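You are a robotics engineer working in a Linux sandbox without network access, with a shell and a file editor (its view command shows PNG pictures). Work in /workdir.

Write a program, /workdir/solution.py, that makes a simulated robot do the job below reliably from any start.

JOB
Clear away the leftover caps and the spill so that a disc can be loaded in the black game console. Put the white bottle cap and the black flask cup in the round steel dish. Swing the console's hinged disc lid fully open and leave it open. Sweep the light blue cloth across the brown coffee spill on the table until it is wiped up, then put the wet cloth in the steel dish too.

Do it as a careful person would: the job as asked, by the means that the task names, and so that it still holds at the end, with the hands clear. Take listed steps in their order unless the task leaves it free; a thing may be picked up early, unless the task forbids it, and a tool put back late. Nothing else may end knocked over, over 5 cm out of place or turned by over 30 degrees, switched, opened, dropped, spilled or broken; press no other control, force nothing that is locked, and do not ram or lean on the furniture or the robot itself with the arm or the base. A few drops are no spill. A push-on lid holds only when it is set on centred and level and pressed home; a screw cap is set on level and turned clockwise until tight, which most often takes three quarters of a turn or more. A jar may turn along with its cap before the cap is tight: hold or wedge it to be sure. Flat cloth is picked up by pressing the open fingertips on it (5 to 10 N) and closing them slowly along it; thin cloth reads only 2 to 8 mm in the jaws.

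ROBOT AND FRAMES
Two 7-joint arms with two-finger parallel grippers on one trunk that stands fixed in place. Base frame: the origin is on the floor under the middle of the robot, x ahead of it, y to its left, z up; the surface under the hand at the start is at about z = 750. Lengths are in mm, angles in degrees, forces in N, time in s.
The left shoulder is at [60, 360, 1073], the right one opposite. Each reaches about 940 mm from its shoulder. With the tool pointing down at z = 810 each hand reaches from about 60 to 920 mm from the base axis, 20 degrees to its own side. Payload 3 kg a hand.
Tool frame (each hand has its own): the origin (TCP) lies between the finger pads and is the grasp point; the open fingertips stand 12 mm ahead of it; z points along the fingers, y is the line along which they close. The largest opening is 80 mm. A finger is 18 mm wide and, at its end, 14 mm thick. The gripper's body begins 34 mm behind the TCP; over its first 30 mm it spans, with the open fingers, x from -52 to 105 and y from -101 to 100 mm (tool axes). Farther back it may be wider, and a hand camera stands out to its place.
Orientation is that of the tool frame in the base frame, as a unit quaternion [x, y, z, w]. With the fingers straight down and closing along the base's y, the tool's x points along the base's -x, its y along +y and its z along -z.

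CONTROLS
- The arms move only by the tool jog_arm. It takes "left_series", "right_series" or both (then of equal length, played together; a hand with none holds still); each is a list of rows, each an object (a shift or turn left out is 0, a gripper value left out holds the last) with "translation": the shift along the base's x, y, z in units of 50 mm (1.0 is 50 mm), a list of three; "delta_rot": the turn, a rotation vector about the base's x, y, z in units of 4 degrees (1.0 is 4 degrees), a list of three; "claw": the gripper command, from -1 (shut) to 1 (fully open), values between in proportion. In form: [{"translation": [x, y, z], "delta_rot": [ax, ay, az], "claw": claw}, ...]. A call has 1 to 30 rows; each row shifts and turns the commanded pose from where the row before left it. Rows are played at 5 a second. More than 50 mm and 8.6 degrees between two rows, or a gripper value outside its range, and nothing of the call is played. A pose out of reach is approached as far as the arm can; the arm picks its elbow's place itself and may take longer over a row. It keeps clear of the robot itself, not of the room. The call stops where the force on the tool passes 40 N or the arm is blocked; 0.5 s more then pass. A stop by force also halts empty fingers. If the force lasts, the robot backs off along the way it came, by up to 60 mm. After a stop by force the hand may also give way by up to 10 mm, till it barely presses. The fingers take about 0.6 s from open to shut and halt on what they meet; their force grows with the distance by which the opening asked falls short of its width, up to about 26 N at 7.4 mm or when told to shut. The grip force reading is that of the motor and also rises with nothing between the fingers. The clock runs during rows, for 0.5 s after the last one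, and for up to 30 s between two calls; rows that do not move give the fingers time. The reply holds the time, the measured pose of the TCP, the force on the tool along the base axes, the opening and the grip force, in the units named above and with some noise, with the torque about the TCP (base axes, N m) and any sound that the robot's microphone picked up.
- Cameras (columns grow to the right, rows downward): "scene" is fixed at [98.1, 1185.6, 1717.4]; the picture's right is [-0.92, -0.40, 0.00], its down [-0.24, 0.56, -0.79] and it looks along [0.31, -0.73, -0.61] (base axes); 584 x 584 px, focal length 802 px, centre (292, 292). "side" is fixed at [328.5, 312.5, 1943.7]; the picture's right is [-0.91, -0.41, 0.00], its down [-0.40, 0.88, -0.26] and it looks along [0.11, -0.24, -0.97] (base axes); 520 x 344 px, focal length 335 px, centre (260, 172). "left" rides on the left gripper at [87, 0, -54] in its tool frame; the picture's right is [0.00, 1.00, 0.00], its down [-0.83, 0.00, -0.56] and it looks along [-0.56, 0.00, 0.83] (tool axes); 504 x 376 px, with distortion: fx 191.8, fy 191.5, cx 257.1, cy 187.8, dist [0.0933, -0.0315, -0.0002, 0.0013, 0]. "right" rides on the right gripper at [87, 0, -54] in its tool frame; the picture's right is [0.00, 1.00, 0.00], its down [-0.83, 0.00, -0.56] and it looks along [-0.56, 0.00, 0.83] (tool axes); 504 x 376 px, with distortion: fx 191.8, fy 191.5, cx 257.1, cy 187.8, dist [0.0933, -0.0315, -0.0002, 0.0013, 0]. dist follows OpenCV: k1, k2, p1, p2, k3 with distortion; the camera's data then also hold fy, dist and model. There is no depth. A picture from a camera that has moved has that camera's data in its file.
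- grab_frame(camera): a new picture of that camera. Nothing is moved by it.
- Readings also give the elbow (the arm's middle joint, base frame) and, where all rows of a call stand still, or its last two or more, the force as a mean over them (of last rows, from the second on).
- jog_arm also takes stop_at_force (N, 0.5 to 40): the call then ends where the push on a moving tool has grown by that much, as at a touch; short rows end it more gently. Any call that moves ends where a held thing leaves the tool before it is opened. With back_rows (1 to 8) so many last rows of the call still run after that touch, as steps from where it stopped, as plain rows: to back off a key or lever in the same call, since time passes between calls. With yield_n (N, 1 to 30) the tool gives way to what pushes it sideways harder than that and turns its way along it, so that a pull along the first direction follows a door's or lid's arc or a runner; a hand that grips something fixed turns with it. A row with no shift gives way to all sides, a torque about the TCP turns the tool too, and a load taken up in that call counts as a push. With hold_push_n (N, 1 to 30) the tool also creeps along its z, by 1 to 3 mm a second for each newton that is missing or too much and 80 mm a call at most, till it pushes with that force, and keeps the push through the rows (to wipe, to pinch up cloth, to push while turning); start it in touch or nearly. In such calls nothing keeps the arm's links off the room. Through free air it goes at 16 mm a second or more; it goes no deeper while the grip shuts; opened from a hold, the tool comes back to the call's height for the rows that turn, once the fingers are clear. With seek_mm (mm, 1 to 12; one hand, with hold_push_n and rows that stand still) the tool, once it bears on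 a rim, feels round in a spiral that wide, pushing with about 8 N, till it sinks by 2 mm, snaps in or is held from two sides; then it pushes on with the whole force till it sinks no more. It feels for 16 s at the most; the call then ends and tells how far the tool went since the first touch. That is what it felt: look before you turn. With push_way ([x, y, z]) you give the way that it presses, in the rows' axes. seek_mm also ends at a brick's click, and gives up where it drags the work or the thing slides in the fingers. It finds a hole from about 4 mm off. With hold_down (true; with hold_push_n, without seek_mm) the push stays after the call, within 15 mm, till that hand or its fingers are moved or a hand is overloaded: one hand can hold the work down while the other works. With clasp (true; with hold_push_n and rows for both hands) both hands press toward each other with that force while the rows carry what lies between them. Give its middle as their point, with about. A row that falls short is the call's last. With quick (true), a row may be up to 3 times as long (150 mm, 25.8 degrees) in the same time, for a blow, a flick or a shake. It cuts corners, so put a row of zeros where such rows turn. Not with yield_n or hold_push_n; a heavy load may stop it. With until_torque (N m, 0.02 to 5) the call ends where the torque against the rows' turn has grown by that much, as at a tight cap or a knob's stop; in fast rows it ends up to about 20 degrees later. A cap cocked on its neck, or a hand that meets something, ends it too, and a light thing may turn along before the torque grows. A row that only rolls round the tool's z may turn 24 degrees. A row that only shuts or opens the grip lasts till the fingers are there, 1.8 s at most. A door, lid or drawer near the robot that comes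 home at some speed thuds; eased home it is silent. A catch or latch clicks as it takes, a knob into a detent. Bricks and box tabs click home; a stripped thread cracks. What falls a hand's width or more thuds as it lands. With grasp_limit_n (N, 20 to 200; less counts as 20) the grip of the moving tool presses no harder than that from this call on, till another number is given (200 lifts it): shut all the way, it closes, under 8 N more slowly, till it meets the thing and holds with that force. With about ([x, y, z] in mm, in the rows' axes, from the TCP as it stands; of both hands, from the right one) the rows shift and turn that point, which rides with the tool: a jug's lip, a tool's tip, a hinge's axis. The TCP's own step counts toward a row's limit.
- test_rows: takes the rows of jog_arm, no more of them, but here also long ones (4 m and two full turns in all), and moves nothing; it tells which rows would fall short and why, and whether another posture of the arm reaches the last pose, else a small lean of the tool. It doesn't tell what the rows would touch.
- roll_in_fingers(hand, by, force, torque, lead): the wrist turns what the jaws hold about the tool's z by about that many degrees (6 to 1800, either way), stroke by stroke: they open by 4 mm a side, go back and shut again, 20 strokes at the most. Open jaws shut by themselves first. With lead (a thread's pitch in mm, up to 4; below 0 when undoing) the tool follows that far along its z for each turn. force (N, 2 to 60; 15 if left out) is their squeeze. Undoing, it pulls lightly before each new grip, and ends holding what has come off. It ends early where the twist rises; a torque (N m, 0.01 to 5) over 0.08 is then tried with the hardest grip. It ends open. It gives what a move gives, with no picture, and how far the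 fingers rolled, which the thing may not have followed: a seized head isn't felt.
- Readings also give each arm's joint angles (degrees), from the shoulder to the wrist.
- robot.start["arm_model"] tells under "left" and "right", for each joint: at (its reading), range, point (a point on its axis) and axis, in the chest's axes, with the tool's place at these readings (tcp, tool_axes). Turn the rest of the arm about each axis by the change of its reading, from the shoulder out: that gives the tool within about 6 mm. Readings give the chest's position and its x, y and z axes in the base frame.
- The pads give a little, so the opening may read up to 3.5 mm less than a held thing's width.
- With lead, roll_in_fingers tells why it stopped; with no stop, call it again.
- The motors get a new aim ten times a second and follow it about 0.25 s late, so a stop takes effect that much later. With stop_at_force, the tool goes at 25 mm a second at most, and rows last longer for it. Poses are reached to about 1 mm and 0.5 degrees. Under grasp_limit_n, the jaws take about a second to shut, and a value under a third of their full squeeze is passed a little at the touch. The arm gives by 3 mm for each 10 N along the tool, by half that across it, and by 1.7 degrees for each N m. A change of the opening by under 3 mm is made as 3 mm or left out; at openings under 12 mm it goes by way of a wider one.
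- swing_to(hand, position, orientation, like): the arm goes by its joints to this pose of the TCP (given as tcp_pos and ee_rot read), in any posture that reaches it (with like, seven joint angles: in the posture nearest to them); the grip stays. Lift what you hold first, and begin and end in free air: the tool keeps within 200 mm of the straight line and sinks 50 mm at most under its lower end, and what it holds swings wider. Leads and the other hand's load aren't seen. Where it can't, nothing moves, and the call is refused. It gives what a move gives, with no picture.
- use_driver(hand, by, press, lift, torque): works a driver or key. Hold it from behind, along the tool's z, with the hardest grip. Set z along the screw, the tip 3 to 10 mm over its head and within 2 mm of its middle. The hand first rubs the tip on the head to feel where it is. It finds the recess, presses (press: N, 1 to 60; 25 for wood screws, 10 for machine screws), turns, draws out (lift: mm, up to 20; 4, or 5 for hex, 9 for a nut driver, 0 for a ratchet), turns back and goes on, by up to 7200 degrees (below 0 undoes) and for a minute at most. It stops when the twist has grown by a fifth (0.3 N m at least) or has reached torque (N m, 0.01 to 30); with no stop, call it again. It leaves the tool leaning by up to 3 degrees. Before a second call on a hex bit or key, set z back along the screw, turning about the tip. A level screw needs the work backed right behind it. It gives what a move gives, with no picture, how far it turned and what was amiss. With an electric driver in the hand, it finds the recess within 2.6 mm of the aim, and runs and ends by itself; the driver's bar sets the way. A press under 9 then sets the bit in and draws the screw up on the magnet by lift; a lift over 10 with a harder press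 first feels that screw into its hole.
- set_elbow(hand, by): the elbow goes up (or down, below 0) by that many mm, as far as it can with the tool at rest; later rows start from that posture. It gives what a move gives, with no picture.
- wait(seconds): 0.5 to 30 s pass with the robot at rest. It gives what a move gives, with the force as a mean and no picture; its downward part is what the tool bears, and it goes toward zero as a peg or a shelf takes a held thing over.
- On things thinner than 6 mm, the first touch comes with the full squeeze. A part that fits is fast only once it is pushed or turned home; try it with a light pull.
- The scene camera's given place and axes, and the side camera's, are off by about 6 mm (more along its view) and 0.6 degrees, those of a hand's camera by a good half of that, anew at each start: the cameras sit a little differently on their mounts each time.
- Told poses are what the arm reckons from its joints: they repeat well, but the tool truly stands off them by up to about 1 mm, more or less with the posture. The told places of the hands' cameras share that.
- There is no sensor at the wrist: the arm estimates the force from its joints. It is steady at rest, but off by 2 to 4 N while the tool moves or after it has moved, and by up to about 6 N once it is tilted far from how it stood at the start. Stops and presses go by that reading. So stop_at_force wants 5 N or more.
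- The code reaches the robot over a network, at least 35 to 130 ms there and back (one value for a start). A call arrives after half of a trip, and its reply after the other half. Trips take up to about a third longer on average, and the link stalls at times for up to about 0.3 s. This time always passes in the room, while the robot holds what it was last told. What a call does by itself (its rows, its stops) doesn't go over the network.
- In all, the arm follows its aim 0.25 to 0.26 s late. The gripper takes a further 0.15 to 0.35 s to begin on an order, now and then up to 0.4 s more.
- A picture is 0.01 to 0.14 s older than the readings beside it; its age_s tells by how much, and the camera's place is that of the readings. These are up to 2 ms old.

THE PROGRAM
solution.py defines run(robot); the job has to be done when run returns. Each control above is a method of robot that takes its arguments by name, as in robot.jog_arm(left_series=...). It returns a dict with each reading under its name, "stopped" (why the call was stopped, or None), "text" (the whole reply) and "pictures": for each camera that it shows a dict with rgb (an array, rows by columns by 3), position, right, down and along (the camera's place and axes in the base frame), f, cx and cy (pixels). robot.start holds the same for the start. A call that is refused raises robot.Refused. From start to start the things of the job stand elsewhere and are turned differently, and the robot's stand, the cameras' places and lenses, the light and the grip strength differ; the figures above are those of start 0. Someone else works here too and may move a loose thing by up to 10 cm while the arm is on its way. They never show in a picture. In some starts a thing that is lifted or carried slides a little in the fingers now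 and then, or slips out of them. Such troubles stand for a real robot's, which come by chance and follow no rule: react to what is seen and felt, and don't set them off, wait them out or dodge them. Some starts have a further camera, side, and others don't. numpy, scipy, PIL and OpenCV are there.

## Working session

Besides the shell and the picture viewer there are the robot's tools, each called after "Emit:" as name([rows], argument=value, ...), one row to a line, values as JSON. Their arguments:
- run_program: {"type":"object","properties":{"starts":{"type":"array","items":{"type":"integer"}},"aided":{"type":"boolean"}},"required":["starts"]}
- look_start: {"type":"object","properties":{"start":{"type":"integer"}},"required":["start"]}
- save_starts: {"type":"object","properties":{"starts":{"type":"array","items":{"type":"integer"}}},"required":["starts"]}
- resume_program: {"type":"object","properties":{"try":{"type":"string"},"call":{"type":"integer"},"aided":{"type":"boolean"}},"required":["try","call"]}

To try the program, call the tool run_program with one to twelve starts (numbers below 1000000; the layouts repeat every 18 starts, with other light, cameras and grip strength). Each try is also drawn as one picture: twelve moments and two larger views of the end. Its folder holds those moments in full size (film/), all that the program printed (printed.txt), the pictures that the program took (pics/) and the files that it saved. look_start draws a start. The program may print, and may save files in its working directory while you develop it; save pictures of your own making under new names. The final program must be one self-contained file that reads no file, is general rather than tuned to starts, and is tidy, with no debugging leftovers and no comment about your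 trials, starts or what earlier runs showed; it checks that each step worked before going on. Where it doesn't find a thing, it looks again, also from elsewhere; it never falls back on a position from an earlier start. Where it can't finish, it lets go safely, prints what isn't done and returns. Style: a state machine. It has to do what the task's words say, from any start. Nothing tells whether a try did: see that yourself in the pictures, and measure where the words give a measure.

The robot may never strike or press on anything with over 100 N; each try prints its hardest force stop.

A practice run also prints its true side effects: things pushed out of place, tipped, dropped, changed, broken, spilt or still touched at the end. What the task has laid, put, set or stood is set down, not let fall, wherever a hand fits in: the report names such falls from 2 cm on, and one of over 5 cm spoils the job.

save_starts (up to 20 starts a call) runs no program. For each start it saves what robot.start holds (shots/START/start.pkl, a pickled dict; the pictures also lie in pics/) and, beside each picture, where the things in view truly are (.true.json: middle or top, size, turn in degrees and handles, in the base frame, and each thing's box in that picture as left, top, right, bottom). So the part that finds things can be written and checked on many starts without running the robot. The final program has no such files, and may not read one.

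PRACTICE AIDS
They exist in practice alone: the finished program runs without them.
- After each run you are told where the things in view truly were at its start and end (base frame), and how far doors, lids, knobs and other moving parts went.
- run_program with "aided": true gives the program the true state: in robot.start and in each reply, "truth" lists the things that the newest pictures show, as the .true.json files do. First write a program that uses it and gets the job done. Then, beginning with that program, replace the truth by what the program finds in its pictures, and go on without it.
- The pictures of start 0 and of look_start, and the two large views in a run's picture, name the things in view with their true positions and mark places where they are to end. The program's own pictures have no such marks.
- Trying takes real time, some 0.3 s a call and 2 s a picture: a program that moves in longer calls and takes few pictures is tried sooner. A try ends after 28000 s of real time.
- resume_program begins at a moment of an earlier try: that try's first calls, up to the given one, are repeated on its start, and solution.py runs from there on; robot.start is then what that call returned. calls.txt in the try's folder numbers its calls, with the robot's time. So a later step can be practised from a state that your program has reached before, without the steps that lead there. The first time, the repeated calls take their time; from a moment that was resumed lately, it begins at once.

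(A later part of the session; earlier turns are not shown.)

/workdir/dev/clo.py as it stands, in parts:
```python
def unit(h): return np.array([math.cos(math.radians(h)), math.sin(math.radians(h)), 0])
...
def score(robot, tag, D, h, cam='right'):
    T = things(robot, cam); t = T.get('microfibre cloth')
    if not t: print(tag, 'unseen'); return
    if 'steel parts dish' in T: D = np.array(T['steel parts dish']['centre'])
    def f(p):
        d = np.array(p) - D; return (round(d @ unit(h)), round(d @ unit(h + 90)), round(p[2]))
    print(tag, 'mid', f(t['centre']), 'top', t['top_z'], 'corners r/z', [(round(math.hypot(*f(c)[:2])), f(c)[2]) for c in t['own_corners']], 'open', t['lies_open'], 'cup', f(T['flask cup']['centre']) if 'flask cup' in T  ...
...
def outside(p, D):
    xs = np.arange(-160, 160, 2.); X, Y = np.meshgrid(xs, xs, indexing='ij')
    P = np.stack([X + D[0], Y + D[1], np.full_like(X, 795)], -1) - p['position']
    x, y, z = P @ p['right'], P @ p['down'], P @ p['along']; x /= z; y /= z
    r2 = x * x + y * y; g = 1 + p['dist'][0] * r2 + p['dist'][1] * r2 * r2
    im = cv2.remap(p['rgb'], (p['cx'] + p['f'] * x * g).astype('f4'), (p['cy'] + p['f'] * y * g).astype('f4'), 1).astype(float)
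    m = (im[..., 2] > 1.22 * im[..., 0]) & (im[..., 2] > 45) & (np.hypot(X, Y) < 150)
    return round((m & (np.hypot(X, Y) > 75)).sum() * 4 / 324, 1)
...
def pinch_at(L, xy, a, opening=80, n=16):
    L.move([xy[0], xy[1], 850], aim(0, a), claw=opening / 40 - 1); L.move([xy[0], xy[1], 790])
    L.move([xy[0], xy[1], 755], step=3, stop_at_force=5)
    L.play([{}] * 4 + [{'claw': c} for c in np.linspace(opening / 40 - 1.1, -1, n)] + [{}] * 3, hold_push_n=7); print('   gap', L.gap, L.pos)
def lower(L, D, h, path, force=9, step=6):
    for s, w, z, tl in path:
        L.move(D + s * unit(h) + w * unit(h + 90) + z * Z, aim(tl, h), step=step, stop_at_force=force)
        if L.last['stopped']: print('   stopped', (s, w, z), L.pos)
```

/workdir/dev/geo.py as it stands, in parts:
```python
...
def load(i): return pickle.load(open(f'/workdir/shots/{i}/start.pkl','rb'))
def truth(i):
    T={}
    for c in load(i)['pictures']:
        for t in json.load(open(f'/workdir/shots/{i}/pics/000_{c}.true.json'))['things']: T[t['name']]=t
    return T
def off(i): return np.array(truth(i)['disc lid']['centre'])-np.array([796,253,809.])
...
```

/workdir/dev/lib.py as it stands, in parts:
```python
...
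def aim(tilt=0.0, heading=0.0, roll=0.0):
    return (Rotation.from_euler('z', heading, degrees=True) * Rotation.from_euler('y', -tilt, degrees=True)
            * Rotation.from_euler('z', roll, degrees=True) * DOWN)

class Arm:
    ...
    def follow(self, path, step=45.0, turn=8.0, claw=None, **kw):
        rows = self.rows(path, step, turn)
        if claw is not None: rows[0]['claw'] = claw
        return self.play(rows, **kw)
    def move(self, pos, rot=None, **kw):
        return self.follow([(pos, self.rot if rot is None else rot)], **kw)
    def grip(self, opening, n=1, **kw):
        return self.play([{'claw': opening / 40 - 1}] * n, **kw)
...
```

View /workdir/view/a.png

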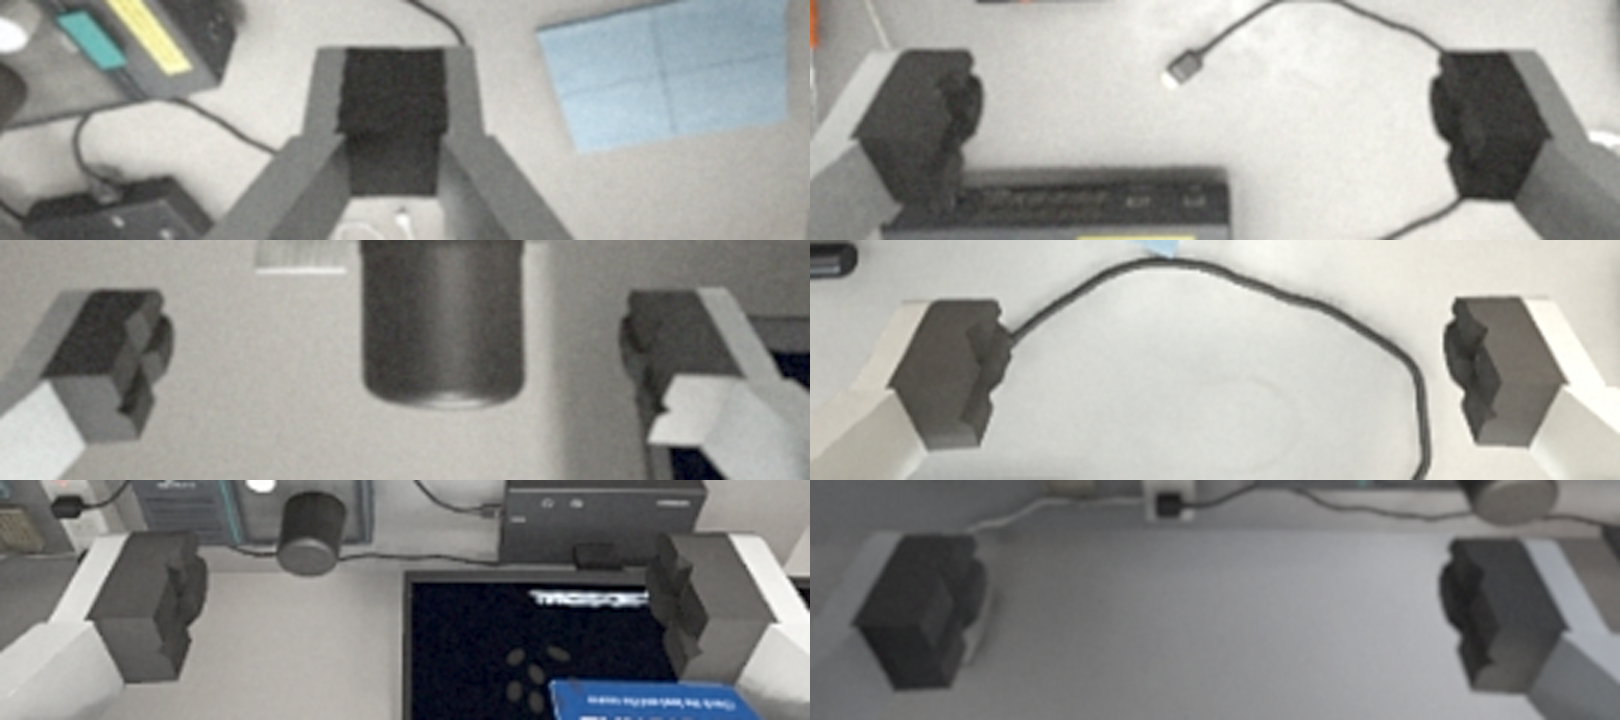

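```bash
cd /workdir; ls dev runs; cat dev/geo.py
```

```text
dev:
clo.py
e1.py
e10.py
e11.py
e12.py
e2.py
e3.py
e4.py
e5.py
e6.py
e7.py
e8.py
e9.py
geo.py
lib.py
mont.py
pm.py
shot.py
summ.py

runs:
002_start10
003_start10
004_start10
005_start10
006_start10
007_start10
008_start10
009_start0
010_start0
011_start0
012_start0
013_start0
014_start0
import pickle, json, numpy as np, cv2
def load(i): return pickle.load(open(f'/workdir/shots/{i}/start.pkl','rb'))
def truth(i):
    T={}
    for c in load(i)['pictures']:
        for t in json.load(open(f'/workdir/shots/{i}/pics/000_{c}.true.json'))['things']: T[t['name']]=t
    return T
def off(i): return np.array(truth(i)['disc lid']['centre'])-np.array([796,253,809.])
def ray(p,u,v):
    if 'dist' in p:
        K=np.array([[p['f'],0,p['cx']],[0,p['fy'],p['cy']],[0,0,1]])
        x,y=cv2.undistortPoints(np.array([[[u,v]]],float),K,np.array(p['dist'],float))[0,0]
    else: x,y=(u-p['cx'])/p['f'],(v-p['cy'])/p['f']
    d=np.array(p['along'])+x*np.array(p['right'])+y*np.array(p['down']); return d/np.linalg.norm(d)
def proj(p,P):
    P=np.asarray(P,float)-p['position']
    x=P@np.array(p['right']);y=P@np.array(p['down']);z=P@np.array(p['along'])
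    x=x/z;y=y/z
    if 'dist' in p:
        k1,k2,p1,p2,k3=p['dist'];r2=x*x+y*y;g=1+k1*r2+k2*r2*r2+k3*r2**3
        x,y=x*g+2*p1*x*y+p2*(r2+2*x*x),y*g+p1*(r2+2*y*y)+2*p2*x*y
    return np.stack([p['cx']+p['f']*x,p['cy']+p.get('fy',p['f'])*y],-1)
def tri_rays(rs):
    A=np.zeros((3,3));b=np.zeros(3)
    for o,d in rs:
        M=np.eye(3)-np.outer(d,d);A+=M;b+=M@o
    X=np.linalg.solve(A,b)
    return X.round(1),[round(float(np.linalg.norm(np.cross(X-o,d))),1) for o,d in rs]
def tri(obs):
    rs=[]
    for i,c,u,v in obs:
        p=load(i)['pictures'][c]; rs.append((p['position']-off(i),ray(p,u,v)))
    return tri_rays(rs)
def onz(i,c,u,v,z):
    p=load(i)['pictures'][c]; d=ray(p,u,v); o=p['position']-off(i)
    return (o+d*(z-o[2])/d[2]).round(1)
def pic(path):
    p=json.load(open(path[:-4]+'.json'))
    for k in ('position','right','down','along'): p[k]=np.array(p[k],float)
    if 'dist' in p: p['dist']=np.array(p['dist'],float)
    p['rgb']=cv2.imread(path)[:,:,::-1].copy(); return p
def ortho(p,z,x0,x1,y0,y1,res):
    xs=np.arange(x0,x1,res);ys=np.arange(y0,y1,res)
    X,Y=np.meshgrid(xs,ys,indexing='ij')
    uv=proj(p,np.stack([X,Y,np.full_like(X,z,dtype=float)],-1)).astype(np.float32)
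    return cv2.remap(p['rgb'],uv[...,0],uv[...,1],cv2.INTER_CUBIC)
```

```bash
cd /workdir; cat dev/lib.py; cat dev/clo.py; cat dev/pm.py dev/mont.py dev/shot.py
```

```text
import math
import numpy as np
import cv2
from scipy.spatial.transform import Rotation, Slerp

DOWN = Rotation.from_quat([0, 1, 0, 0])

def aim(tilt=0.0, heading=0.0, roll=0.0):
    return (Rotation.from_euler('z', heading, degrees=True) * Rotation.from_euler('y', -tilt, degrees=True)
            * Rotation.from_euler('z', roll, degrees=True) * DOWN)

class Arm:
    def __init__(self, robot, side):
        self.robot, self.side = robot, side
        self.take(robot.start)
    def take(self, r):
        self.last = r
        s = self.side
        self.pos = np.array(r[s + '_tcp_pos'], float)
        self.rot = Rotation.from_quat(r[s + '_ee_rot'])
        self.force = np.array(r[s + '_force'], float)
        self.gap = r[s + '_finger_gap']
        return r
    def rows(self, path, step=45.0, turn=8.0):
        rows = []; p, R = self.pos, self.rot
        for q, S in path:
            d = np.asarray(q, float) - p; w = (S * R.inv()).as_rotvec(degrees=True)
            n = max(1, math.ceil(np.linalg.norm(d) / step), math.ceil(np.linalg.norm(w) / turn))
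            rows += [{'translation': (d / n / 50).tolist(), 'delta_rot': (w / n / 4).tolist()} for _ in range(n)]
            p, R = np.asarray(q, float), S
        return rows
    def play(self, rows, **kw):
        for i in range(0, len(rows), 30):
            r = self.take(self.robot.jog_arm(**{self.side + '_series': rows[i:i + 30]}, **kw))
            if r['stopped']: break
        return r
    def follow(self, path, step=45.0, turn=8.0, claw=None, **kw):
        rows = self.rows(path, step, turn)
        if claw is not None: rows[0]['claw'] = claw
        return self.play(rows, **kw)
    def move(self, pos, rot=None, **kw):
        return self.follow([(pos, self.rot if rot is None else rot)], **kw)
    def grip(self, opening, n=1, **kw):
        return self.play([{'claw': opening / 40 - 1}] * n, **kw)
    def show(self, tag=''):
        r = self.last; s = self.side
        print(tag, 't', r['clock'], 'p', self.pos.tolist(), 'F', self.force.tolist(), 'gap', self.gap, 'q', [round(a) for a in r[s + '_joint angles']], (r['stopped'] or '')[:70], [l for l in r['text'].split(chr(10)) if 'sound' in l or 'heard' in l])
    def look(self):
        return self.robot.grab_frame(camera=self.side)['pictures'][self.side]
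def unit(h): return np.array([math.cos(math.radians(h)), math.sin(math.radians(h)), 0])
def things(robot, cam='right'):
    return {t['name']: t for t in robot.grab_frame(camera=cam)['truth']}
def score(robot, tag, D, h, cam='right'):
    T = things(robot, cam); t = T.get('microfibre cloth')
    if not t: print(tag, 'unseen'); return
    if 'steel parts dish' in T: D = np.array(T['steel parts dish']['centre'])
    def f(p):
        d = np.array(p) - D; return (round(d @ unit(h)), round(d @ unit(h + 90)), round(p[2]))
    print(tag, 'mid', f(t['centre']), 'top', t['top_z'], 'corners r/z', [(round(math.hypot(*f(c)[:2])), f(c)[2]) for c in t['own_corners']], 'open', t['lies_open'], 'cup', f(T['flask cup']['centre']) if 'flask cup' in T else None, 'dish', D[:2].tolist())
def pinch(L, xy, heading):
    L.move([xy[0], xy[1], 850], aim(0, heading), claw=1); L.move([xy[0], xy[1], 775])
    L.move([xy[0], xy[1], 755], step=2, stop_at_force=5)
    L.play([{}] * 4, hold_push_n=7)
    L.play([{'claw': c} for c in np.linspace(0.9, -1, 16)] + [{}] * 3, hold_push_n=7); L.show('pinch')
Z = np.array([0, 0, 1.])
def outside(p, D):
    xs = np.arange(-160, 160, 2.); X, Y = np.meshgrid(xs, xs, indexing='ij')
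    P = np.stack([X + D[0], Y + D[1], np.full_like(X, 795)], -1) - p['position']
    x, y, z = P @ p['right'], P @ p['down'], P @ p['along']; x /= z; y /= z
    r2 = x * x + y * y; g = 1 + p['dist'][0] * r2 + p['dist'][1] * r2 * r2
    im = cv2.remap(p['rgb'], (p['cx'] + p['f'] * x * g).astype('f4'), (p['cy'] + p['f'] * y * g).astype('f4'), 1).astype(float)
    m = (im[..., 2] > 1.22 * im[..., 0]) & (im[..., 2] > 45) & (np.hypot(X, Y) < 150)
    return round((m & (np.hypot(X, Y) > 75)).sum() * 4 / 324, 1)
def final(robot, L, tag, D, h):
    L.move(D + 40 * unit(h) + 930 * Z, aim(-25, h), claw=1)
    print('   outside %', outside(L.look(), D)); score(robot, tag, D, h, 'left')
def relay(robot, L, D, h):
    L.move(D + 30 * unit(h) + 870 * Z, aim(-10, h), claw=0.6); L.move(D + 36 * unit(h) + 795 * Z, step=6, stop_at_force=6); L.grip(0)
    L.move(L.pos + 170 * Z, step=25); L.move([400, 430, 930], aim(0)); L.move([400, 430, 800], step=25); L.move([400, 430, 772], step=8); L.grip(80); L.move([400, 430, 950], aim(-15))
    t = things(robot, 'left')['microfibre cloth']; print('   relaid', t['lies_open'], t['top_z']); return t
def trial(robot, L, t, tag, D, h, e, diag, path, opening, after=None):
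    c = np.array(t['own_corners']); d = c[1] - c[0]; a = (math.degrees(math.atan2(d[1], d[0])) + diag + 45) % 90 - 45
    xy = np.array(t['centre']) + e * unit(a)
    L.move([xy[0], xy[1], 850], aim(0, a), claw=1); L.move([xy[0], xy[1], 778])
    L.move([xy[0], xy[1], 755], step=3, stop_at_force=5)
    L.play([{}] * 3 + [{'claw': c} for c in np.linspace(0.9, -1, 16)] + [{}] * 3, hold_push_n=7); g = L.gap
    L.move([430, 380, 950], step=25); u = unit(h)
    L.move(D + path[0][0] * u + 950 * Z, aim(path[0][2], h), step=30)
    for s, z, tl in path: L.move(D + s * u + z * Z, aim(tl, h), step=6, stop_at_force=9)
    print('   gap', g, 'end', round((L.pos - D) @ u), L.pos[2])
    L.grip(opening); L.move(L.pos + 110 * Z + 10 * u, step=15)
    if after: after()
    final(robot, L, tag, D, h)
def pinch_at(L, xy, a, opening=80, n=16):
    L.move([xy[0], xy[1], 850], aim(0, a), claw=opening / 40 - 1); L.move([xy[0], xy[1], 790])
    L.move([xy[0], xy[1], 755], step=3, stop_at_force=5)
    L.play([{}] * 4 + [{'claw': c} for c in np.linspace(opening / 40 - 1.1, -1, n)] + [{}] * 3, hold_push_n=7); print('   gap', L.gap, L.pos)
def lower(L, D, h, path, force=9, step=6):
    for s, w, z, tl in path:
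        L.move(D + s * unit(h) + w * unit(h + 90) + z * Z, aim(tl, h), step=step, stop_at_force=force)
        if L.last['stopped']: print('   stopped', (s, w, z), L.pos)
import sys, cv2, glob
sys.path.insert(0,'/workdir/dev')
from mont import mont
# pm.py out cols scale files...
out,cols,k=sys.argv[1],int(sys.argv[2]),float(sys.argv[3]); ims=[]
for f in sys.argv[4:]:
    im=cv2.resize(cv2.imread(f),None,fx=k,fy=k,interpolation=cv2.INTER_CUBIC if k>1 else cv2.INTER_AREA)
    cv2.putText(im,f.split('/')[-1][:-4],(5,16),0,0.5,(0,255,255),1); ims.append(im)
cv2.imwrite(out,mont(ims,cols))
import pickle, sys, numpy as np, cv2
def mont(ims,cols,size=None):
    h=max(i.shape[0] for i in ims); w=max(i.shape[1] for i in ims)
    rows=(len(ims)+cols-1)//cols
    M=np.zeros((rows*h,cols*w,3),np.uint8)
    for k,i in enumerate(ims):
        M[k//cols*h:k//cols*h+i.shape[0],k%cols*w:k%cols*w+i.shape[1]]=i
    return M
if __name__=='__main__':
    cam=sys.argv[1]; out=sys.argv[2]; ims=[]
    for i in sys.argv[3:]:
        s=pickle.load(open(f'shots/{i}/start.pkl','rb'))
        if cam in s['pictures']:
            im=s['pictures'][cam]['rgb'][:,:,::-1].copy()
            cv2.putText(im,i,(5,20),0,0.7,(0,255,255),2); ims.append(im)
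    cv2.imwrite(out,mont(ims,3))
import sys,glob; sys.path.insert(0,'/workdir/dev')
from geo import *
from mont import mont
# shot.py run n x y z radius_mm : crops of the last n pictures round a point
run,n=sys.argv[1],int(sys.argv[2]); P=np.array([float(a) for a in sys.argv[3:6]]); rad=float(sys.argv[6]); ims=[]
for f in sorted(glob.glob(f'/workdir/runs/{run}*/pics/*.png'))[-n:]:
    p=pic(f); d=(P-p['position'])@p['along']; u,v=proj(p,P); r=min(250,rad*p['f']/max(d,50))
    M=np.array([[r/150,0,u-r],[0,r/150,v-r]])
    im=cv2.warpAffine(p['rgb'][:,:,::-1].copy(),M,(300,300),flags=cv2.INTER_CUBIC|cv2.WARP_INVERSE_MAP)
    cv2.putText(im,f.split('/')[-1][:-4],(5,16),0,0.5,(0,255,255),1); ims.append(im)
cv2.imwrite('/workdir/view/a.png',mont(ims,min(6,len(ims))))
```

```bash
cd /workdir; for f in e4 e5 e6 e7 e12; do echo "== $f"; cat dev/$f.py; done | cut -c1-260; python3 -c "
import sys; sys.path.insert(0,'dev')
from geo import *
for i in range(18):
    s=load(i); T=truth(i); print(i,s['left_tcp_pos'],s['right_tcp_pos'],off(i)[:2],T.get('steel parts dish',{}).get('centre'),T.get('microfibre cloth',{}).get('centre'))
print(json.dumps(truth(0))[:3500])
"
```

```text
== e4
def lid(robot, cam='left'):
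    r = robot.grab_frame(camera=cam)
    return [t['now'] for t in r['truth'] if t['name'] == 'disc lid']
def run(robot):
    L, R = Arm(robot, 'left'), Arm(robot, 'right')
    piv = np.array([927, 153, 810.]); G = np.array([761, 153, 814.])
    L.move([700, 153, 930], aim(0), claw=0.8)
    L.move([759, 153, 828], aim(0)); L.show('pre')
    L.move([759, 153, 812], step=2, stop_at_force=5); L.show('touch')
    L.move(L.pos + [0, 0, 1.5]); L.show('off')
    L.grip(0); L.show('shut')
    off = L.rot.inv().apply(G - L.pos); print(off)
    def pose(a, tilt):
        rot = aim(tilt)
        return piv + Rotation.from_euler('y', a, degrees=True).apply(G - piv) - rot.apply(off), rot
    L.follow([pose(a, max(0, a - 25) * 0.5) for a in [1, 2, 3, 4, 6, 8] + list(range(11, 66, 3))]); L.show(f'{lid(robot)}')
    L.grip(72); L.show('open')
    L.move(L.pos + [-50, 0, 20]); L.show(f'{lid(robot)}')
    def push(a, r=138, gap=0):
        rot = aim(50)
        c = piv + Rotation.from_euler('y', a, degrees=True).apply([-r, 0, -3 - gap])
        return c - rot.apply([-9, 0, 12]), rot
    L.move(push(65, gap=50)[0] + [0, 0, 30], aim(50), claw=-1); L.show(f'{lid(robot)}')
    L.move(*push(65, gap=8)); L.show(f'{lid(robot)}')
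    L.follow([push(a) for a in range(65, 94, 3)]); L.show(f'{lid(robot)}')
    L.follow([push(a) for a in np.arange(93, 108, 0.7)], stop_at_force=6); L.show(f'{lid(robot)}'); print(push(100)[0])
    L.move(L.pos + [-60, 0, 0]); L.show(f'{lid(robot)}')
    L.move([700, 153, 950], aim(20), claw=1); L.show(f'{lid(robot)}')
    L.move([680, 153, 1000], aim(0), claw=1); L.show(f'{lid(robot)}')
    R.move([450, -20, 930], aim(15, 85)); R.show('obs')
    L.move([400, 378, 900], aim(0)); L.look()
    L.move([400, 378, 780], aim(0))
    L.move([400, 378, 755], step=2, stop_at_force=5); L.show('touch')
    L.play([{}] * 5, hold_push_n=7); L.show('press')
    L.play([{'claw': c} for c in np.linspace(0.9, -1, 16)] + [{}] * 3, hold_push_n=7); L.show('pinch'); R.look(); L.look(); robot.grab_frame(camera='scene')
    L.move([400, 378, 830], step=15); L.show('lift'); R.look(); L.look()
    L.move([400, 378, 930], step=15); L.show('lift'); R.look(); L.look(); robot.grab_frame(camera='scene')
== e5
def cloth(robot, cam='left'):
    r = robot.grab_frame(camera=cam)
    return [(t['centre'], t['own_corners'], t['top_z'], t['lies_open']) for t in r['truth'] if t['name'] == 'microfibre cloth']
def run(robot):
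    L, R = Arm(robot, 'left'), Arm(robot, 'right')
    R.move([380, -200, 1050], aim(-10, 60)); R.show('obs')
    z = L.pos[2]
    L.move([440, 280, z], step=8, hold_push_n=5); L.show('a'); print(cloth(robot, 'right'))
    L.move([450, 175, z], step=8, hold_push_n=5); L.show('b'); print(cloth(robot, 'right')); L.look()
    L.move([440, 300, z], step=8, hold_push_n=5); L.show('c'); print(cloth(robot, 'right'))
    L.move([440, 300, 930], step=20); L.show('up'); print(cloth(robot, 'left')); R.look()
    R.move([380, -380, 1000], aim(0, 80)); R.show('obs')
    h = math.degrees(math.atan2(-88 - 360, 390 - 60)); u = np.array([math.cos(math.radians(h)), math.sin(math.radians(h)), 0])
    p = np.array([390, -88, 0]) + 30 * u
    L.move([p[0], p[1], 940], aim(0, h), step=25); print(cloth(robot, 'right'))
    L.move([p[0], p[1], 860], step=10); print(cloth(robot, 'right'))
    L.move([p[0], p[1], 808], step=5, stop_at_force=6); L.show('low'); print(cloth(robot, 'right'))
    L.grip(30); print(cloth(robot, 'right'))
    L.move([p[0], p[1], 940], step=15); print(cloth(robot, 'right')); L.look()
== e6
def run(robot):
    L, R = Arm(robot, 'left'), Arm(robot, 'right')
    R.move([470, 60, 960], aim(0, 90)); R.show('obs'); R.look()
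    R.move([420, -150, 1000], aim(0, 90))
    z = L.pos[2]
    L.move([440, 300, z], step=12, hold_push_n=6)
    for k in range(4):
        L.follow([([445, 178, z], L.rot), ([445, 300, z], L.rot)] if k < 2 else [([452, 178, z], L.rot), ([452, 150, z], L.rot), ([440, 150, z], L.rot), ([440, 200, z], L.rot), ([460, 200, z], L.rot), ([460, 160, z], L.rot), ([445, 300, z], L.rot)], step=12, h
        L.move([445, 400, z], step=20, hold_push_n=6)
        R.move([470, 120, 900], aim(0, 90)); R.look()
        R.move([420, -150, 1000], aim(0, 90))
        L.move([445, 300, z], step=20, hold_push_n=6)
== e7
def unit(h): return np.array([math.cos(math.radians(h)), math.sin(math.radians(h)), 0])
def run(robot):
    L, R = Arm(robot, 'left'), Arm(robot, 'right')
    T = {t['name']: t for t in robot.start['truth']}
    R.move([380, -400, 1100], aim(0, 60)); R.show('park')
    cup = np.array(T['flask cup']['centre']); cap = np.array(T['bottle cap']['centre']); dish = np.array(T['steel parts dish']['centre'])
    rot = aim(10, 15); z = rot.apply([0, 0, 1])
    g = np.array([cap[0], cap[1], 826.0])
    L.move(g - 90 * z, rot, claw=0.3)
    L.move(g, rot, step=20); L.grip(0); L.show('shut')
    L.move(g - 90 * z, rot, step=20)
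    h = math.degrees(math.atan2(dish[1] - 360, dish[0] - 60)); u = unit(h)
    p = dish + 43 * unit(h + 60)
    L.move([p[0], p[1], 900], aim(0, h + 60), step=35); L.move([p[0], p[1], 792], step=25)
    L.move([p[0], p[1], 770], step=4, stop_at_force=6); L.show('set')
    L.grip(40); L.move([p[0], p[1], 900], step=25)
    rot = aim(10, -5); f = unit(-5)
    g = np.array([cup[0], cup[1], 857.0])
    L.move(g - 55 * f + [0, 0, 50], rot, claw=1)
    L.move(g - 55 * f, rot, step=20); L.move(g, rot, step=10); L.show('in')
    L.grip(0); L.show('shut')
    L.move(g + [-20, 0, 60], rot, step=15)
    p = dish - 26 * u
    L.move([p[0], p[1], 900], aim(10, h), step=30); L.move([p[0], p[1], 820], step=20)
    L.move([p[0], p[1], 790], step=4, stop_at_force=6); L.show('set')
    L.grip(80); L.move([p[0], p[1], 950], aim(-25, h), step=25); L.look()
    L.move([400, 400, 950], aim(0))
== e12
def run(robot):
    L, R = Arm(robot, 'left'), Arm(robot, 'right')
    D = np.array([298, -113, 0.]); h = -63.3; u = unit(h)
    R.move([520, -330, 1030], aim(25, 135))
    c = np.array([350, 478, 753.]); corner = np.array([445, 395, 755.]); d = corner - c; a = math.degrees(math.atan2(d[1], d[0]))
    pinch_at(L, corner - 38 * unit(a), a, 50, 10)
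    L.move([400, 430, 1030], step=20)
    for tag, path in [('a', [(85, 8, 990, 0), (75, 8, 960, 0), (60, 8, 920, 0), (45, 8, 860, -10), (38, 0, 800, -20)]),
                      ('b', [(85, 8, 990, 0), (75, 8, 960, 0), (55, 8, 920, 0), (45, 40, 870, -10), (38, 0, 830, -20), (30, -25, 800, -20)])]:
        L.move(D + path[0][0] * u + 1030 * Z, aim(0, h), step=25)
        for p in path:
            lower(L, D, h, [p]); score(robot, str(p), D, h)
        if tag == 'a': L.move(D + 50 * u + 1030 * Z, aim(0, h), step=15)
    L.grip(30); L.move(L.pos + 110 * Z + 10 * u, step=15)
    final(robot, L, 'corner', D, h)
0 [509.6, 470.1, 1183.6] [578.6, 22.5, 1125.3] [0. 0.] [298.0, -114.0, 771.0] [350.0, 478.0, 753.0]
1 [368.1, 388.4, 1213.3] [485.2, -8.7, 1206.7] [0. 0.] [313.0, -23.0, 771.0] [350.0, 478.0, 753.0]
2 [505.2, 433.4, 1170.5] [523.0, 28.6, 1212.5] [0. 0.] [310.0, 0.0, 771.0] [350.0, 478.0, 753.0]
3 [483.5, 502.1, 1213.4] [406.3, -55.8, 1110.2] [  0. -50.] [323.0, 59.0, 771.0] [350.0, 428.0, 753.0]
4 [471.7, 396.4, 1197.4] [508.5, -119.1, 1128.2] [   0. -100.] [290.0, -217.0, 771.0] [350.0, 378.0, 753.0]
5 [376.0, 368.0, 1169.0] [535.1, -21.5, 1149.2] [  0. -50.] [296.0, 84.0, 771.0] [350.0, 428.0, 753.0]
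6 [493.9, 429.4, 1120.0] [484.7, 12.9, 1180.3] [50.  0.] [369.0, 34.0, 771.0] [400.0, 478.0, 753.0]
7 [436.6, 291.0, 1192.8] [484.2, -27.1, 1116.2] [   0. -100.] [323.0, -50.0, 771.0] [350.0, 378.0, 753.0]
8 [416.0, 356.7, 1204.7] [518.5, -49.5, 1205.7] [  0. -50.] [357.0, -162.0, 771.0] [350.0, 428.0, 753.0]
9 [382.8, 348.7, 1121.6] [485.4, -6.3, 1209.3] [0. 0.] [353.0, -77.0, 771.0] [350.0, 478.0, 753.0]
10 [501.8, 313.3, 1136.5] [549.4, -58.2, 1153.5] [  50. -100.] [390.0, -88.0, 771.0] [400.0, 378.0, 753.0]
11 [449.8, 448.8, 1135.5] [485.0, -12.6, 1183.4] [  0. -50.] [357.0, -99.0, 771.0] [350.0, 428.0, 753.0]
12 [431.9, 330.1, 1138.5] [485.0, -13.0, 1161.3] [  0. -50.] [305.0, -27.0, 771.0] [350.0, 428.0, 753.0]
13 [459.6, 276.8, 1200.5] [481.4, -59.6, 1153.9] [   0. -100.] [298.0, -150.0, 771.0] [350.0, 378.0, 753.0]
14 [383.4, 390.8, 1114.4] [404.9, -66.6, 1109.4] [  0. -50.] [308.0, 16.0, 771.0] [350.0, 428.0, 753.0]
15 [501.9, 461.9, 1126.7] [409.1, -34.1, 1194.6] [50.  0.] [377.0, 82.0, 771.0] [400.0, 478.0, 753.0]
16 [496.5, 460.1, 1196.8] [602.8, -131.2, 1107.8] [  0. -50.] [375.0, -205.0, 771.0] [350.0, 428.0, 753.0]
17 [445.2, 371.8, 1179.5] [540.8, -58.8, 1126.1] [  0. -50.] [371.0, -71.0, 771.0] [350.0, 428.0, 753.0]
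{"bottle cap": {"name": "bottle cap", "centre": [750.0, 220.0, 819.0], "size": [30.0, 30.0, 18.0], "yaw": -90.0, "tilt": 0, "foot_top_z": [811.0, 828.0], "box": [154, 180, 164, 189]}, "steel parts dish": {"name": "steel parts dish", "centre": [298.0, -114.0, 771.0], "size": [150.0, 146.0, 42.0], "yaw": -105.0, "tilt": 0, "foot_top_z": [750.0, 792.0], "box": [295, 135, 337, 174]}, "flask cup": {"name": "flask cup", "centre": [820.0, 270.0, 844.0], "size": [74.0, 72.0, 66.0], "yaw": -90.0, "tilt": 0, "foot_top_z": [811.0, 877.0], "box": [117, 176, 146, 201]}, "disc lid": {"name": "disc lid", "centre": [796.0, 253.0, 809.0], "handles": [[711.0, 253.0, 814.0]], "moves": "turns", "axis": [0.0, 1.0, 0.0], "pivot": [877.0, 200.0, 810.0], "now": -0.0, "shut_open": [0.0, 100.0], "box": [113, 161, 173, 217]}, "microfibre cloth": {"name": "microfibre cloth", "centre": [350.0, 478.0, 753.0], "corners": [[445.0, 395.0, 755.0], [434.0, 574.0, 753.0], [254.0, 561.0, 754.0], [266.0, 383.0, 753.0]], "top_z": 756.0, "own_corners": [[254.0, 561.0, 754.0], [266.0, 383.0, 753.0], [445.0, 395.0, 755.0], [434.0, 574.0, 753.0]], "lies_open": 1.0, "box": [198, 281, 261, 344]}, "console power button": {"name": "console power button", "centre": [722.0, 116.0, 807.0], "handles": [[722.0, 116.0, 809.0]], "moves": "slides", "axis": [0.0, 0.0, -1.0], "now": -0.0, "shut_open": [0.0, 2.0]}, "console power plug": {"name": "console power plug", "centre": [657.0, 102.0, 779.0], "size": [22.0, 14.0, 51.0], "yaw": -90.0, "tilt": 90, "foot_top_z": [772.0, 786.0], "box": [196, 164, 207, 172]}, "hook pick": {"name": "hook pick", "centre": [545.0, -5.0, 758.0], "size": [136.0, 23.0, 17.0], "yaw": 1.0, "tilt": 0, "foot_top_z": [750.0, 767.0], "box": [224, 149, 259, 164]}, "cotton bud": {"name": "cotton bud", "centre":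 [520.0, 42.0, 752.0], "size": [76.0, 5.0, 5.0], "yaw": 17.0, "tilt": 0, "foot_top_z": [750.0, 755.0]}, "small glass dish": {"name": "small glass dish", "centre": [575.0, -95.0, 767.0], "size": [47.0, 46.0, 34.0], "yaw": -90.0, "tilt": 0, "foot_top_z": [750.0, 784.0], "box": [238, 125, 251, 138]}, "console power cord": {"name": "console power cord", "centre": [692.0, 46.0, 763.0], "corners": [[812.0, 35.0, 780.0], [602.0, 94.0, 770.0], [596.0, 42.0, 753.0], [825.0, 2.0, 794.0]], "top_z": 794.0, "box": [169, 125, 225, 174]}, "alcohol bottle": {"name": "alcohol bottle", "centre": [571.0, -226.0, 846.0], "size": [68.0, 67.0, 193.0], "yaw": -30.0, "tilt": 0, "foot_top_z": [750.0, 943.0]}, "wooden toothpick": {"name": "wooden toothpick", "centre": [515.0, -52.0, 751.0], "size": [65.0, 2.0, 2.0], "yaw": 13.0, "tilt": 0, "foot_top_z": [750.0, 752.0]}, "torch button": {"name": "torch button", "centre": [495.0, 170.0, 770.0], "handles": [[495.0, 170.0, 772.0]], "moves": "slides", "axis": [0.0, -0.02, -1.0], "now": -0.0, "shut_open": [0.0, 2.0]}, "power strip switch": {"name": "power strip switch", "centre": [772.0, -25.0, 783.0], "handles": [[773.0, -25.0, 787.0]], "moves": "turns", "axis": [0.0, 1.0, 0.0], "pivot": [772.0, -25.0, 782.0], "now": 12.0, "shut_open": [-12.0, 12.0], "box": [184, 122, 191, 129]}, "pocket torch": {"name": "pocket torch", "centre": [495.0, 185.0, 760.0], "size": [110.0, 22.0, 22.0], "yaw": -90.0, "tilt": 1, "foot_top_z": [748.0, 772.0], "box": [223, 193, 241, 223]}}
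```

```bash
cd /workdir; cat > dev/e13.py <<'EOF'
import pickle
LOG = []
def run(robot):
    try: job(robot)
    finally: pickle.dump(LOG, open('log.pkl', 'wb'))
def job(robot):
    L, R = Arm(robot, 'left'), Arm(robot, 'right')
    T = {t['name']: t for t in robot.start['truth']}
    LOG.append(dict(tag='start', pic=robot.start['pictures']['left'], truth=dict(T), pos=L.pos, quat=L.rot.as_quat(), gap=L.gap))
    def see(tag):
        r = robot.grab_frame(camera='left'); now = {t['name']: t for t in r['truth']}
        for n, t in now.items():
            if n in T and n != 'disc lid' and np.linalg.norm(np.array(t['centre'])[:2] - T[n]['centre'][:2]) > 6: print('   ', tag, n, T[n]['centre'], '->', t['centre'], t.get('tilt'))
        T.update(now)
        LOG.append(dict(tag=tag, pic=r['pictures']['left'], truth=dict(T), seen=list(now), pos=L.pos, quat=L.rot.as_quat(), gap=L.gap))
    def at(n): return np.array(T[n]['centre'], float)
    def flat(p, z): return np.array([p[0], p[1], z], float)
    def note(tag):
        print(tag, L.last['clock'], np.round(L.pos).tolist(), L.gap, (L.last['stopped'] or '')[:90])
    R.move([380, -400, 1150], aim(-20))
    L.move([430, 220, 1130], aim(-25), claw=1); see('survey')
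    G = np.array(T['disc lid']['handles'][0]); piv = np.array([T['disc lid']['pivot'][0], G[1], 810.])
    spill = G + [-301, 24, 0]
    def head(D): return math.degrees(math.atan2(D[1] - 360, D[0] - 60))
    D = flat(at('steel parts dish'), 0); h = head(D)
    L.move(D + 40 * unit(h) + 930 * Z, aim(-25, h)); see('dish')
    L.move(G + [-20, 0, 180], aim(-5)); see('console')
    # cap
    for k in range(3):
        rot = aim(12, 15); z = rot.apply([0, 0, 1]); g = at('bottle cap') + 7.5 * Z
        L.move(g - 75 * z, rot, claw=0.3); see('cap')
        if np.linalg.norm(at('bottle cap') + 7.5 * Z - g) < 6: break
    g = at('bottle cap') + 7.5 * Z
    L.move(g, rot, step=20); L.grip(0); note('cap shut')
    L.move(g - 60 * z, rot, step=20); note('cap up')
    L.move(D + 30 * unit(h) + 890 * Z, aim(0, h + 60), step=35); note('cap over'); see('dish cap held')
    D = flat(at('steel parts dish'), 0); h = head(D); u = unit(h); p = D + 43 * unit(h + 60)
    L.move(flat(p, 830), aim(0, h + 60), step=30); L.move(flat(p, 792), step=20)
    L.move(flat(p, 770), step=4, stop_at_force=6); note('cap set')
    L.grip(40); L.move(flat(p, 860), step=25); L.move(D + 40 * u + 930 * Z, aim(-25, h), claw=1); see('dish cap')
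    # cup
    rot = aim(15, -5); f = unit(-5)
    for k in range(3):
        g = at('flask cup') + 13 * Z
        L.move(g - 90 * f + 90 * Z, aim(5, -5), claw=1); see('cup far')
        if np.linalg.norm(at('flask cup') + 13 * Z - g) < 6: break
    g = at('flask cup') + 13 * Z
    L.move(g - 60 * f + 40 * Z, aim(30, -5)); see('cup mid')
    L.move(g - 60 * f, rot, step=20); see('cup near')
    g = at('flask cup') + 13 * Z
    L.move(g, rot, step=10); note('cup in'); L.grip(0); note('cup shut')
    L.move(g + [-20, 0, 40], rot, step=15); note('cup up')
    L.move(D + 90 * u + 930 * Z, aim(-10, h), step=30); note('cup over'); see('dish cup held')
    D = flat(at('steel parts dish'), 0); h = head(D); u = unit(h); p = D - 26 * u
    L.move(flat(p, 880), aim(15, h), step=30); L.move(flat(p, 820), step=20)
    L.move(flat(p, 790), step=4, stop_at_force=6); note('cup set')
    L.grip(80); L.move(flat(p, 880), step=20); L.move(D + 40 * u + 950 * Z, aim(-25, h), step=35); see('dish cup')
    # lid
    L.move(G + [30, 0, 130], aim(0), claw=0.8); see('tab')
    G = np.array(T['disc lid']['handles'][0]); piv = np.array([T['disc lid']['pivot'][0], G[1], 810.])
    L.move(G + [-2, 0, 50], aim(0)); see('tab near')
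    L.move(G + [-2, 0, 14], aim(0)); L.move(G + [-2, 0, -2], step=2, stop_at_force=5); note('tab touch')
    L.move(L.pos + [0, 0, 1.5]); L.grip(0); note('tab shut')
    off = L.rot.inv().apply(G - L.pos)
    def pose(a, tilt):
        rot = aim(tilt)
        return piv + Rotation.from_euler('y', a, degrees=True).apply(G - piv) - rot.apply(off), rot
    L.follow([pose(a, max(0, a - 25) * 0.5) for a in [1, 2, 3, 4, 6, 8] + list(range(11, 66, 3))]); note('lid 65')
    L.grip(72); L.move(L.pos + [-50, 0, 20])
    def push(a, r=138, gap=0):
        rot = aim(50)
        return piv + Rotation.from_euler('y', a, degrees=True).apply([-r, 0, -3 - gap]) - rot.apply([-9, 0, 12]), rot
    L.move(push(65, gap=50)[0] + [0, 0, 30], aim(50), claw=-1); see('lid 65')
    L.move(*push(65, gap=8)); L.follow([push(a) for a in range(65, 94, 3)])
    L.follow([push(a) for a in np.arange(93, 108, 0.7)], stop_at_force=6); note('lid pushed')
    L.move(L.pos + [-60, 0, 0]); L.move(G + [40, 0, 150], aim(35), claw=1); see('lid open'); print('lid', T['disc lid']['now'])
    # cloth
    L.move(flat(spill + [50, 0, 0], 900), aim(-25)); see('spill')
    for k in range(3):
        c = at('microfibre cloth')
        L.move(flat(c + [60, 0, 0], 930), aim(-20)); see('cloth')
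        if np.linalg.norm(at('microfibre cloth') - c) < 6: break
    c = at('microfibre cloth'); pinch_at(L, c, 0)
    z = L.pos[2]; s = flat(spill + [-15, 0, 0], z)
    L.follow([(s + [-10, 60, 0], L.rot), (s + [0, -25, 0], L.rot), (s + [0, 40, 0], L.rot), (s + [0, -25, 0], L.rot)], step=12, hold_push_n=6); note('wipe')
    L.move(s + [0, 190, 0], step=15, hold_push_n=6); note('wipe back')
    L.grip(80); L.move(L.pos + 40 * Z, step=20); L.move(flat(s + [60, 150, 0], 940), aim(-20)); see('cloth laid')
    L.move(flat(spill + [50, 0, 0], 900), aim(-25)); see('wiped')
    t = T['microfibre cloth']; c = at('microfibre cloth'); cs = np.array(t['own_corners'])
    corner = cs[np.argmax((cs - c) @ unit(-35))]; d = corner - c; a = math.degrees(math.atan2(d[1], d[0]))
    pinch_at(L, corner - 38 * unit(a), a, 50, 10)
    L.move(flat(L.pos, 1030), step=20); note('cloth up'); see('cloth held')
    L.move(D + 180 * u + 1030 * Z, aim(0, h), step=25); see('dish cloth held')
    D = flat(at('steel parts dish'), 0); h = head(D); u = unit(h)
    L.move(D + 85 * u + 1030 * Z, aim(0, h), step=25)
    lower(L, D, h, [(85, 8, 990, 0), (75, 8, 960, 0), (60, 8, 920, 0), (45, 8, 860, -10), (38, 0, 800, -20)]); note('cloth set')
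    L.grip(30); L.move(L.pos + 110 * Z + 10 * u, step=15)
    L.move(D + 40 * u + 950 * Z, aim(-25, h), claw=1); see('dish all')
    print('outside', outside(LOG[-1]['pic'], flat(at('steel parts dish'), 0))); score(robot, 'end', D, h, 'left')
    L.move([430, 220, 1130], aim(-25)); see('end')
EOF
cat dev/lib.py dev/clo.py dev/e13.py > solution.py
```

```text
(no output)
```

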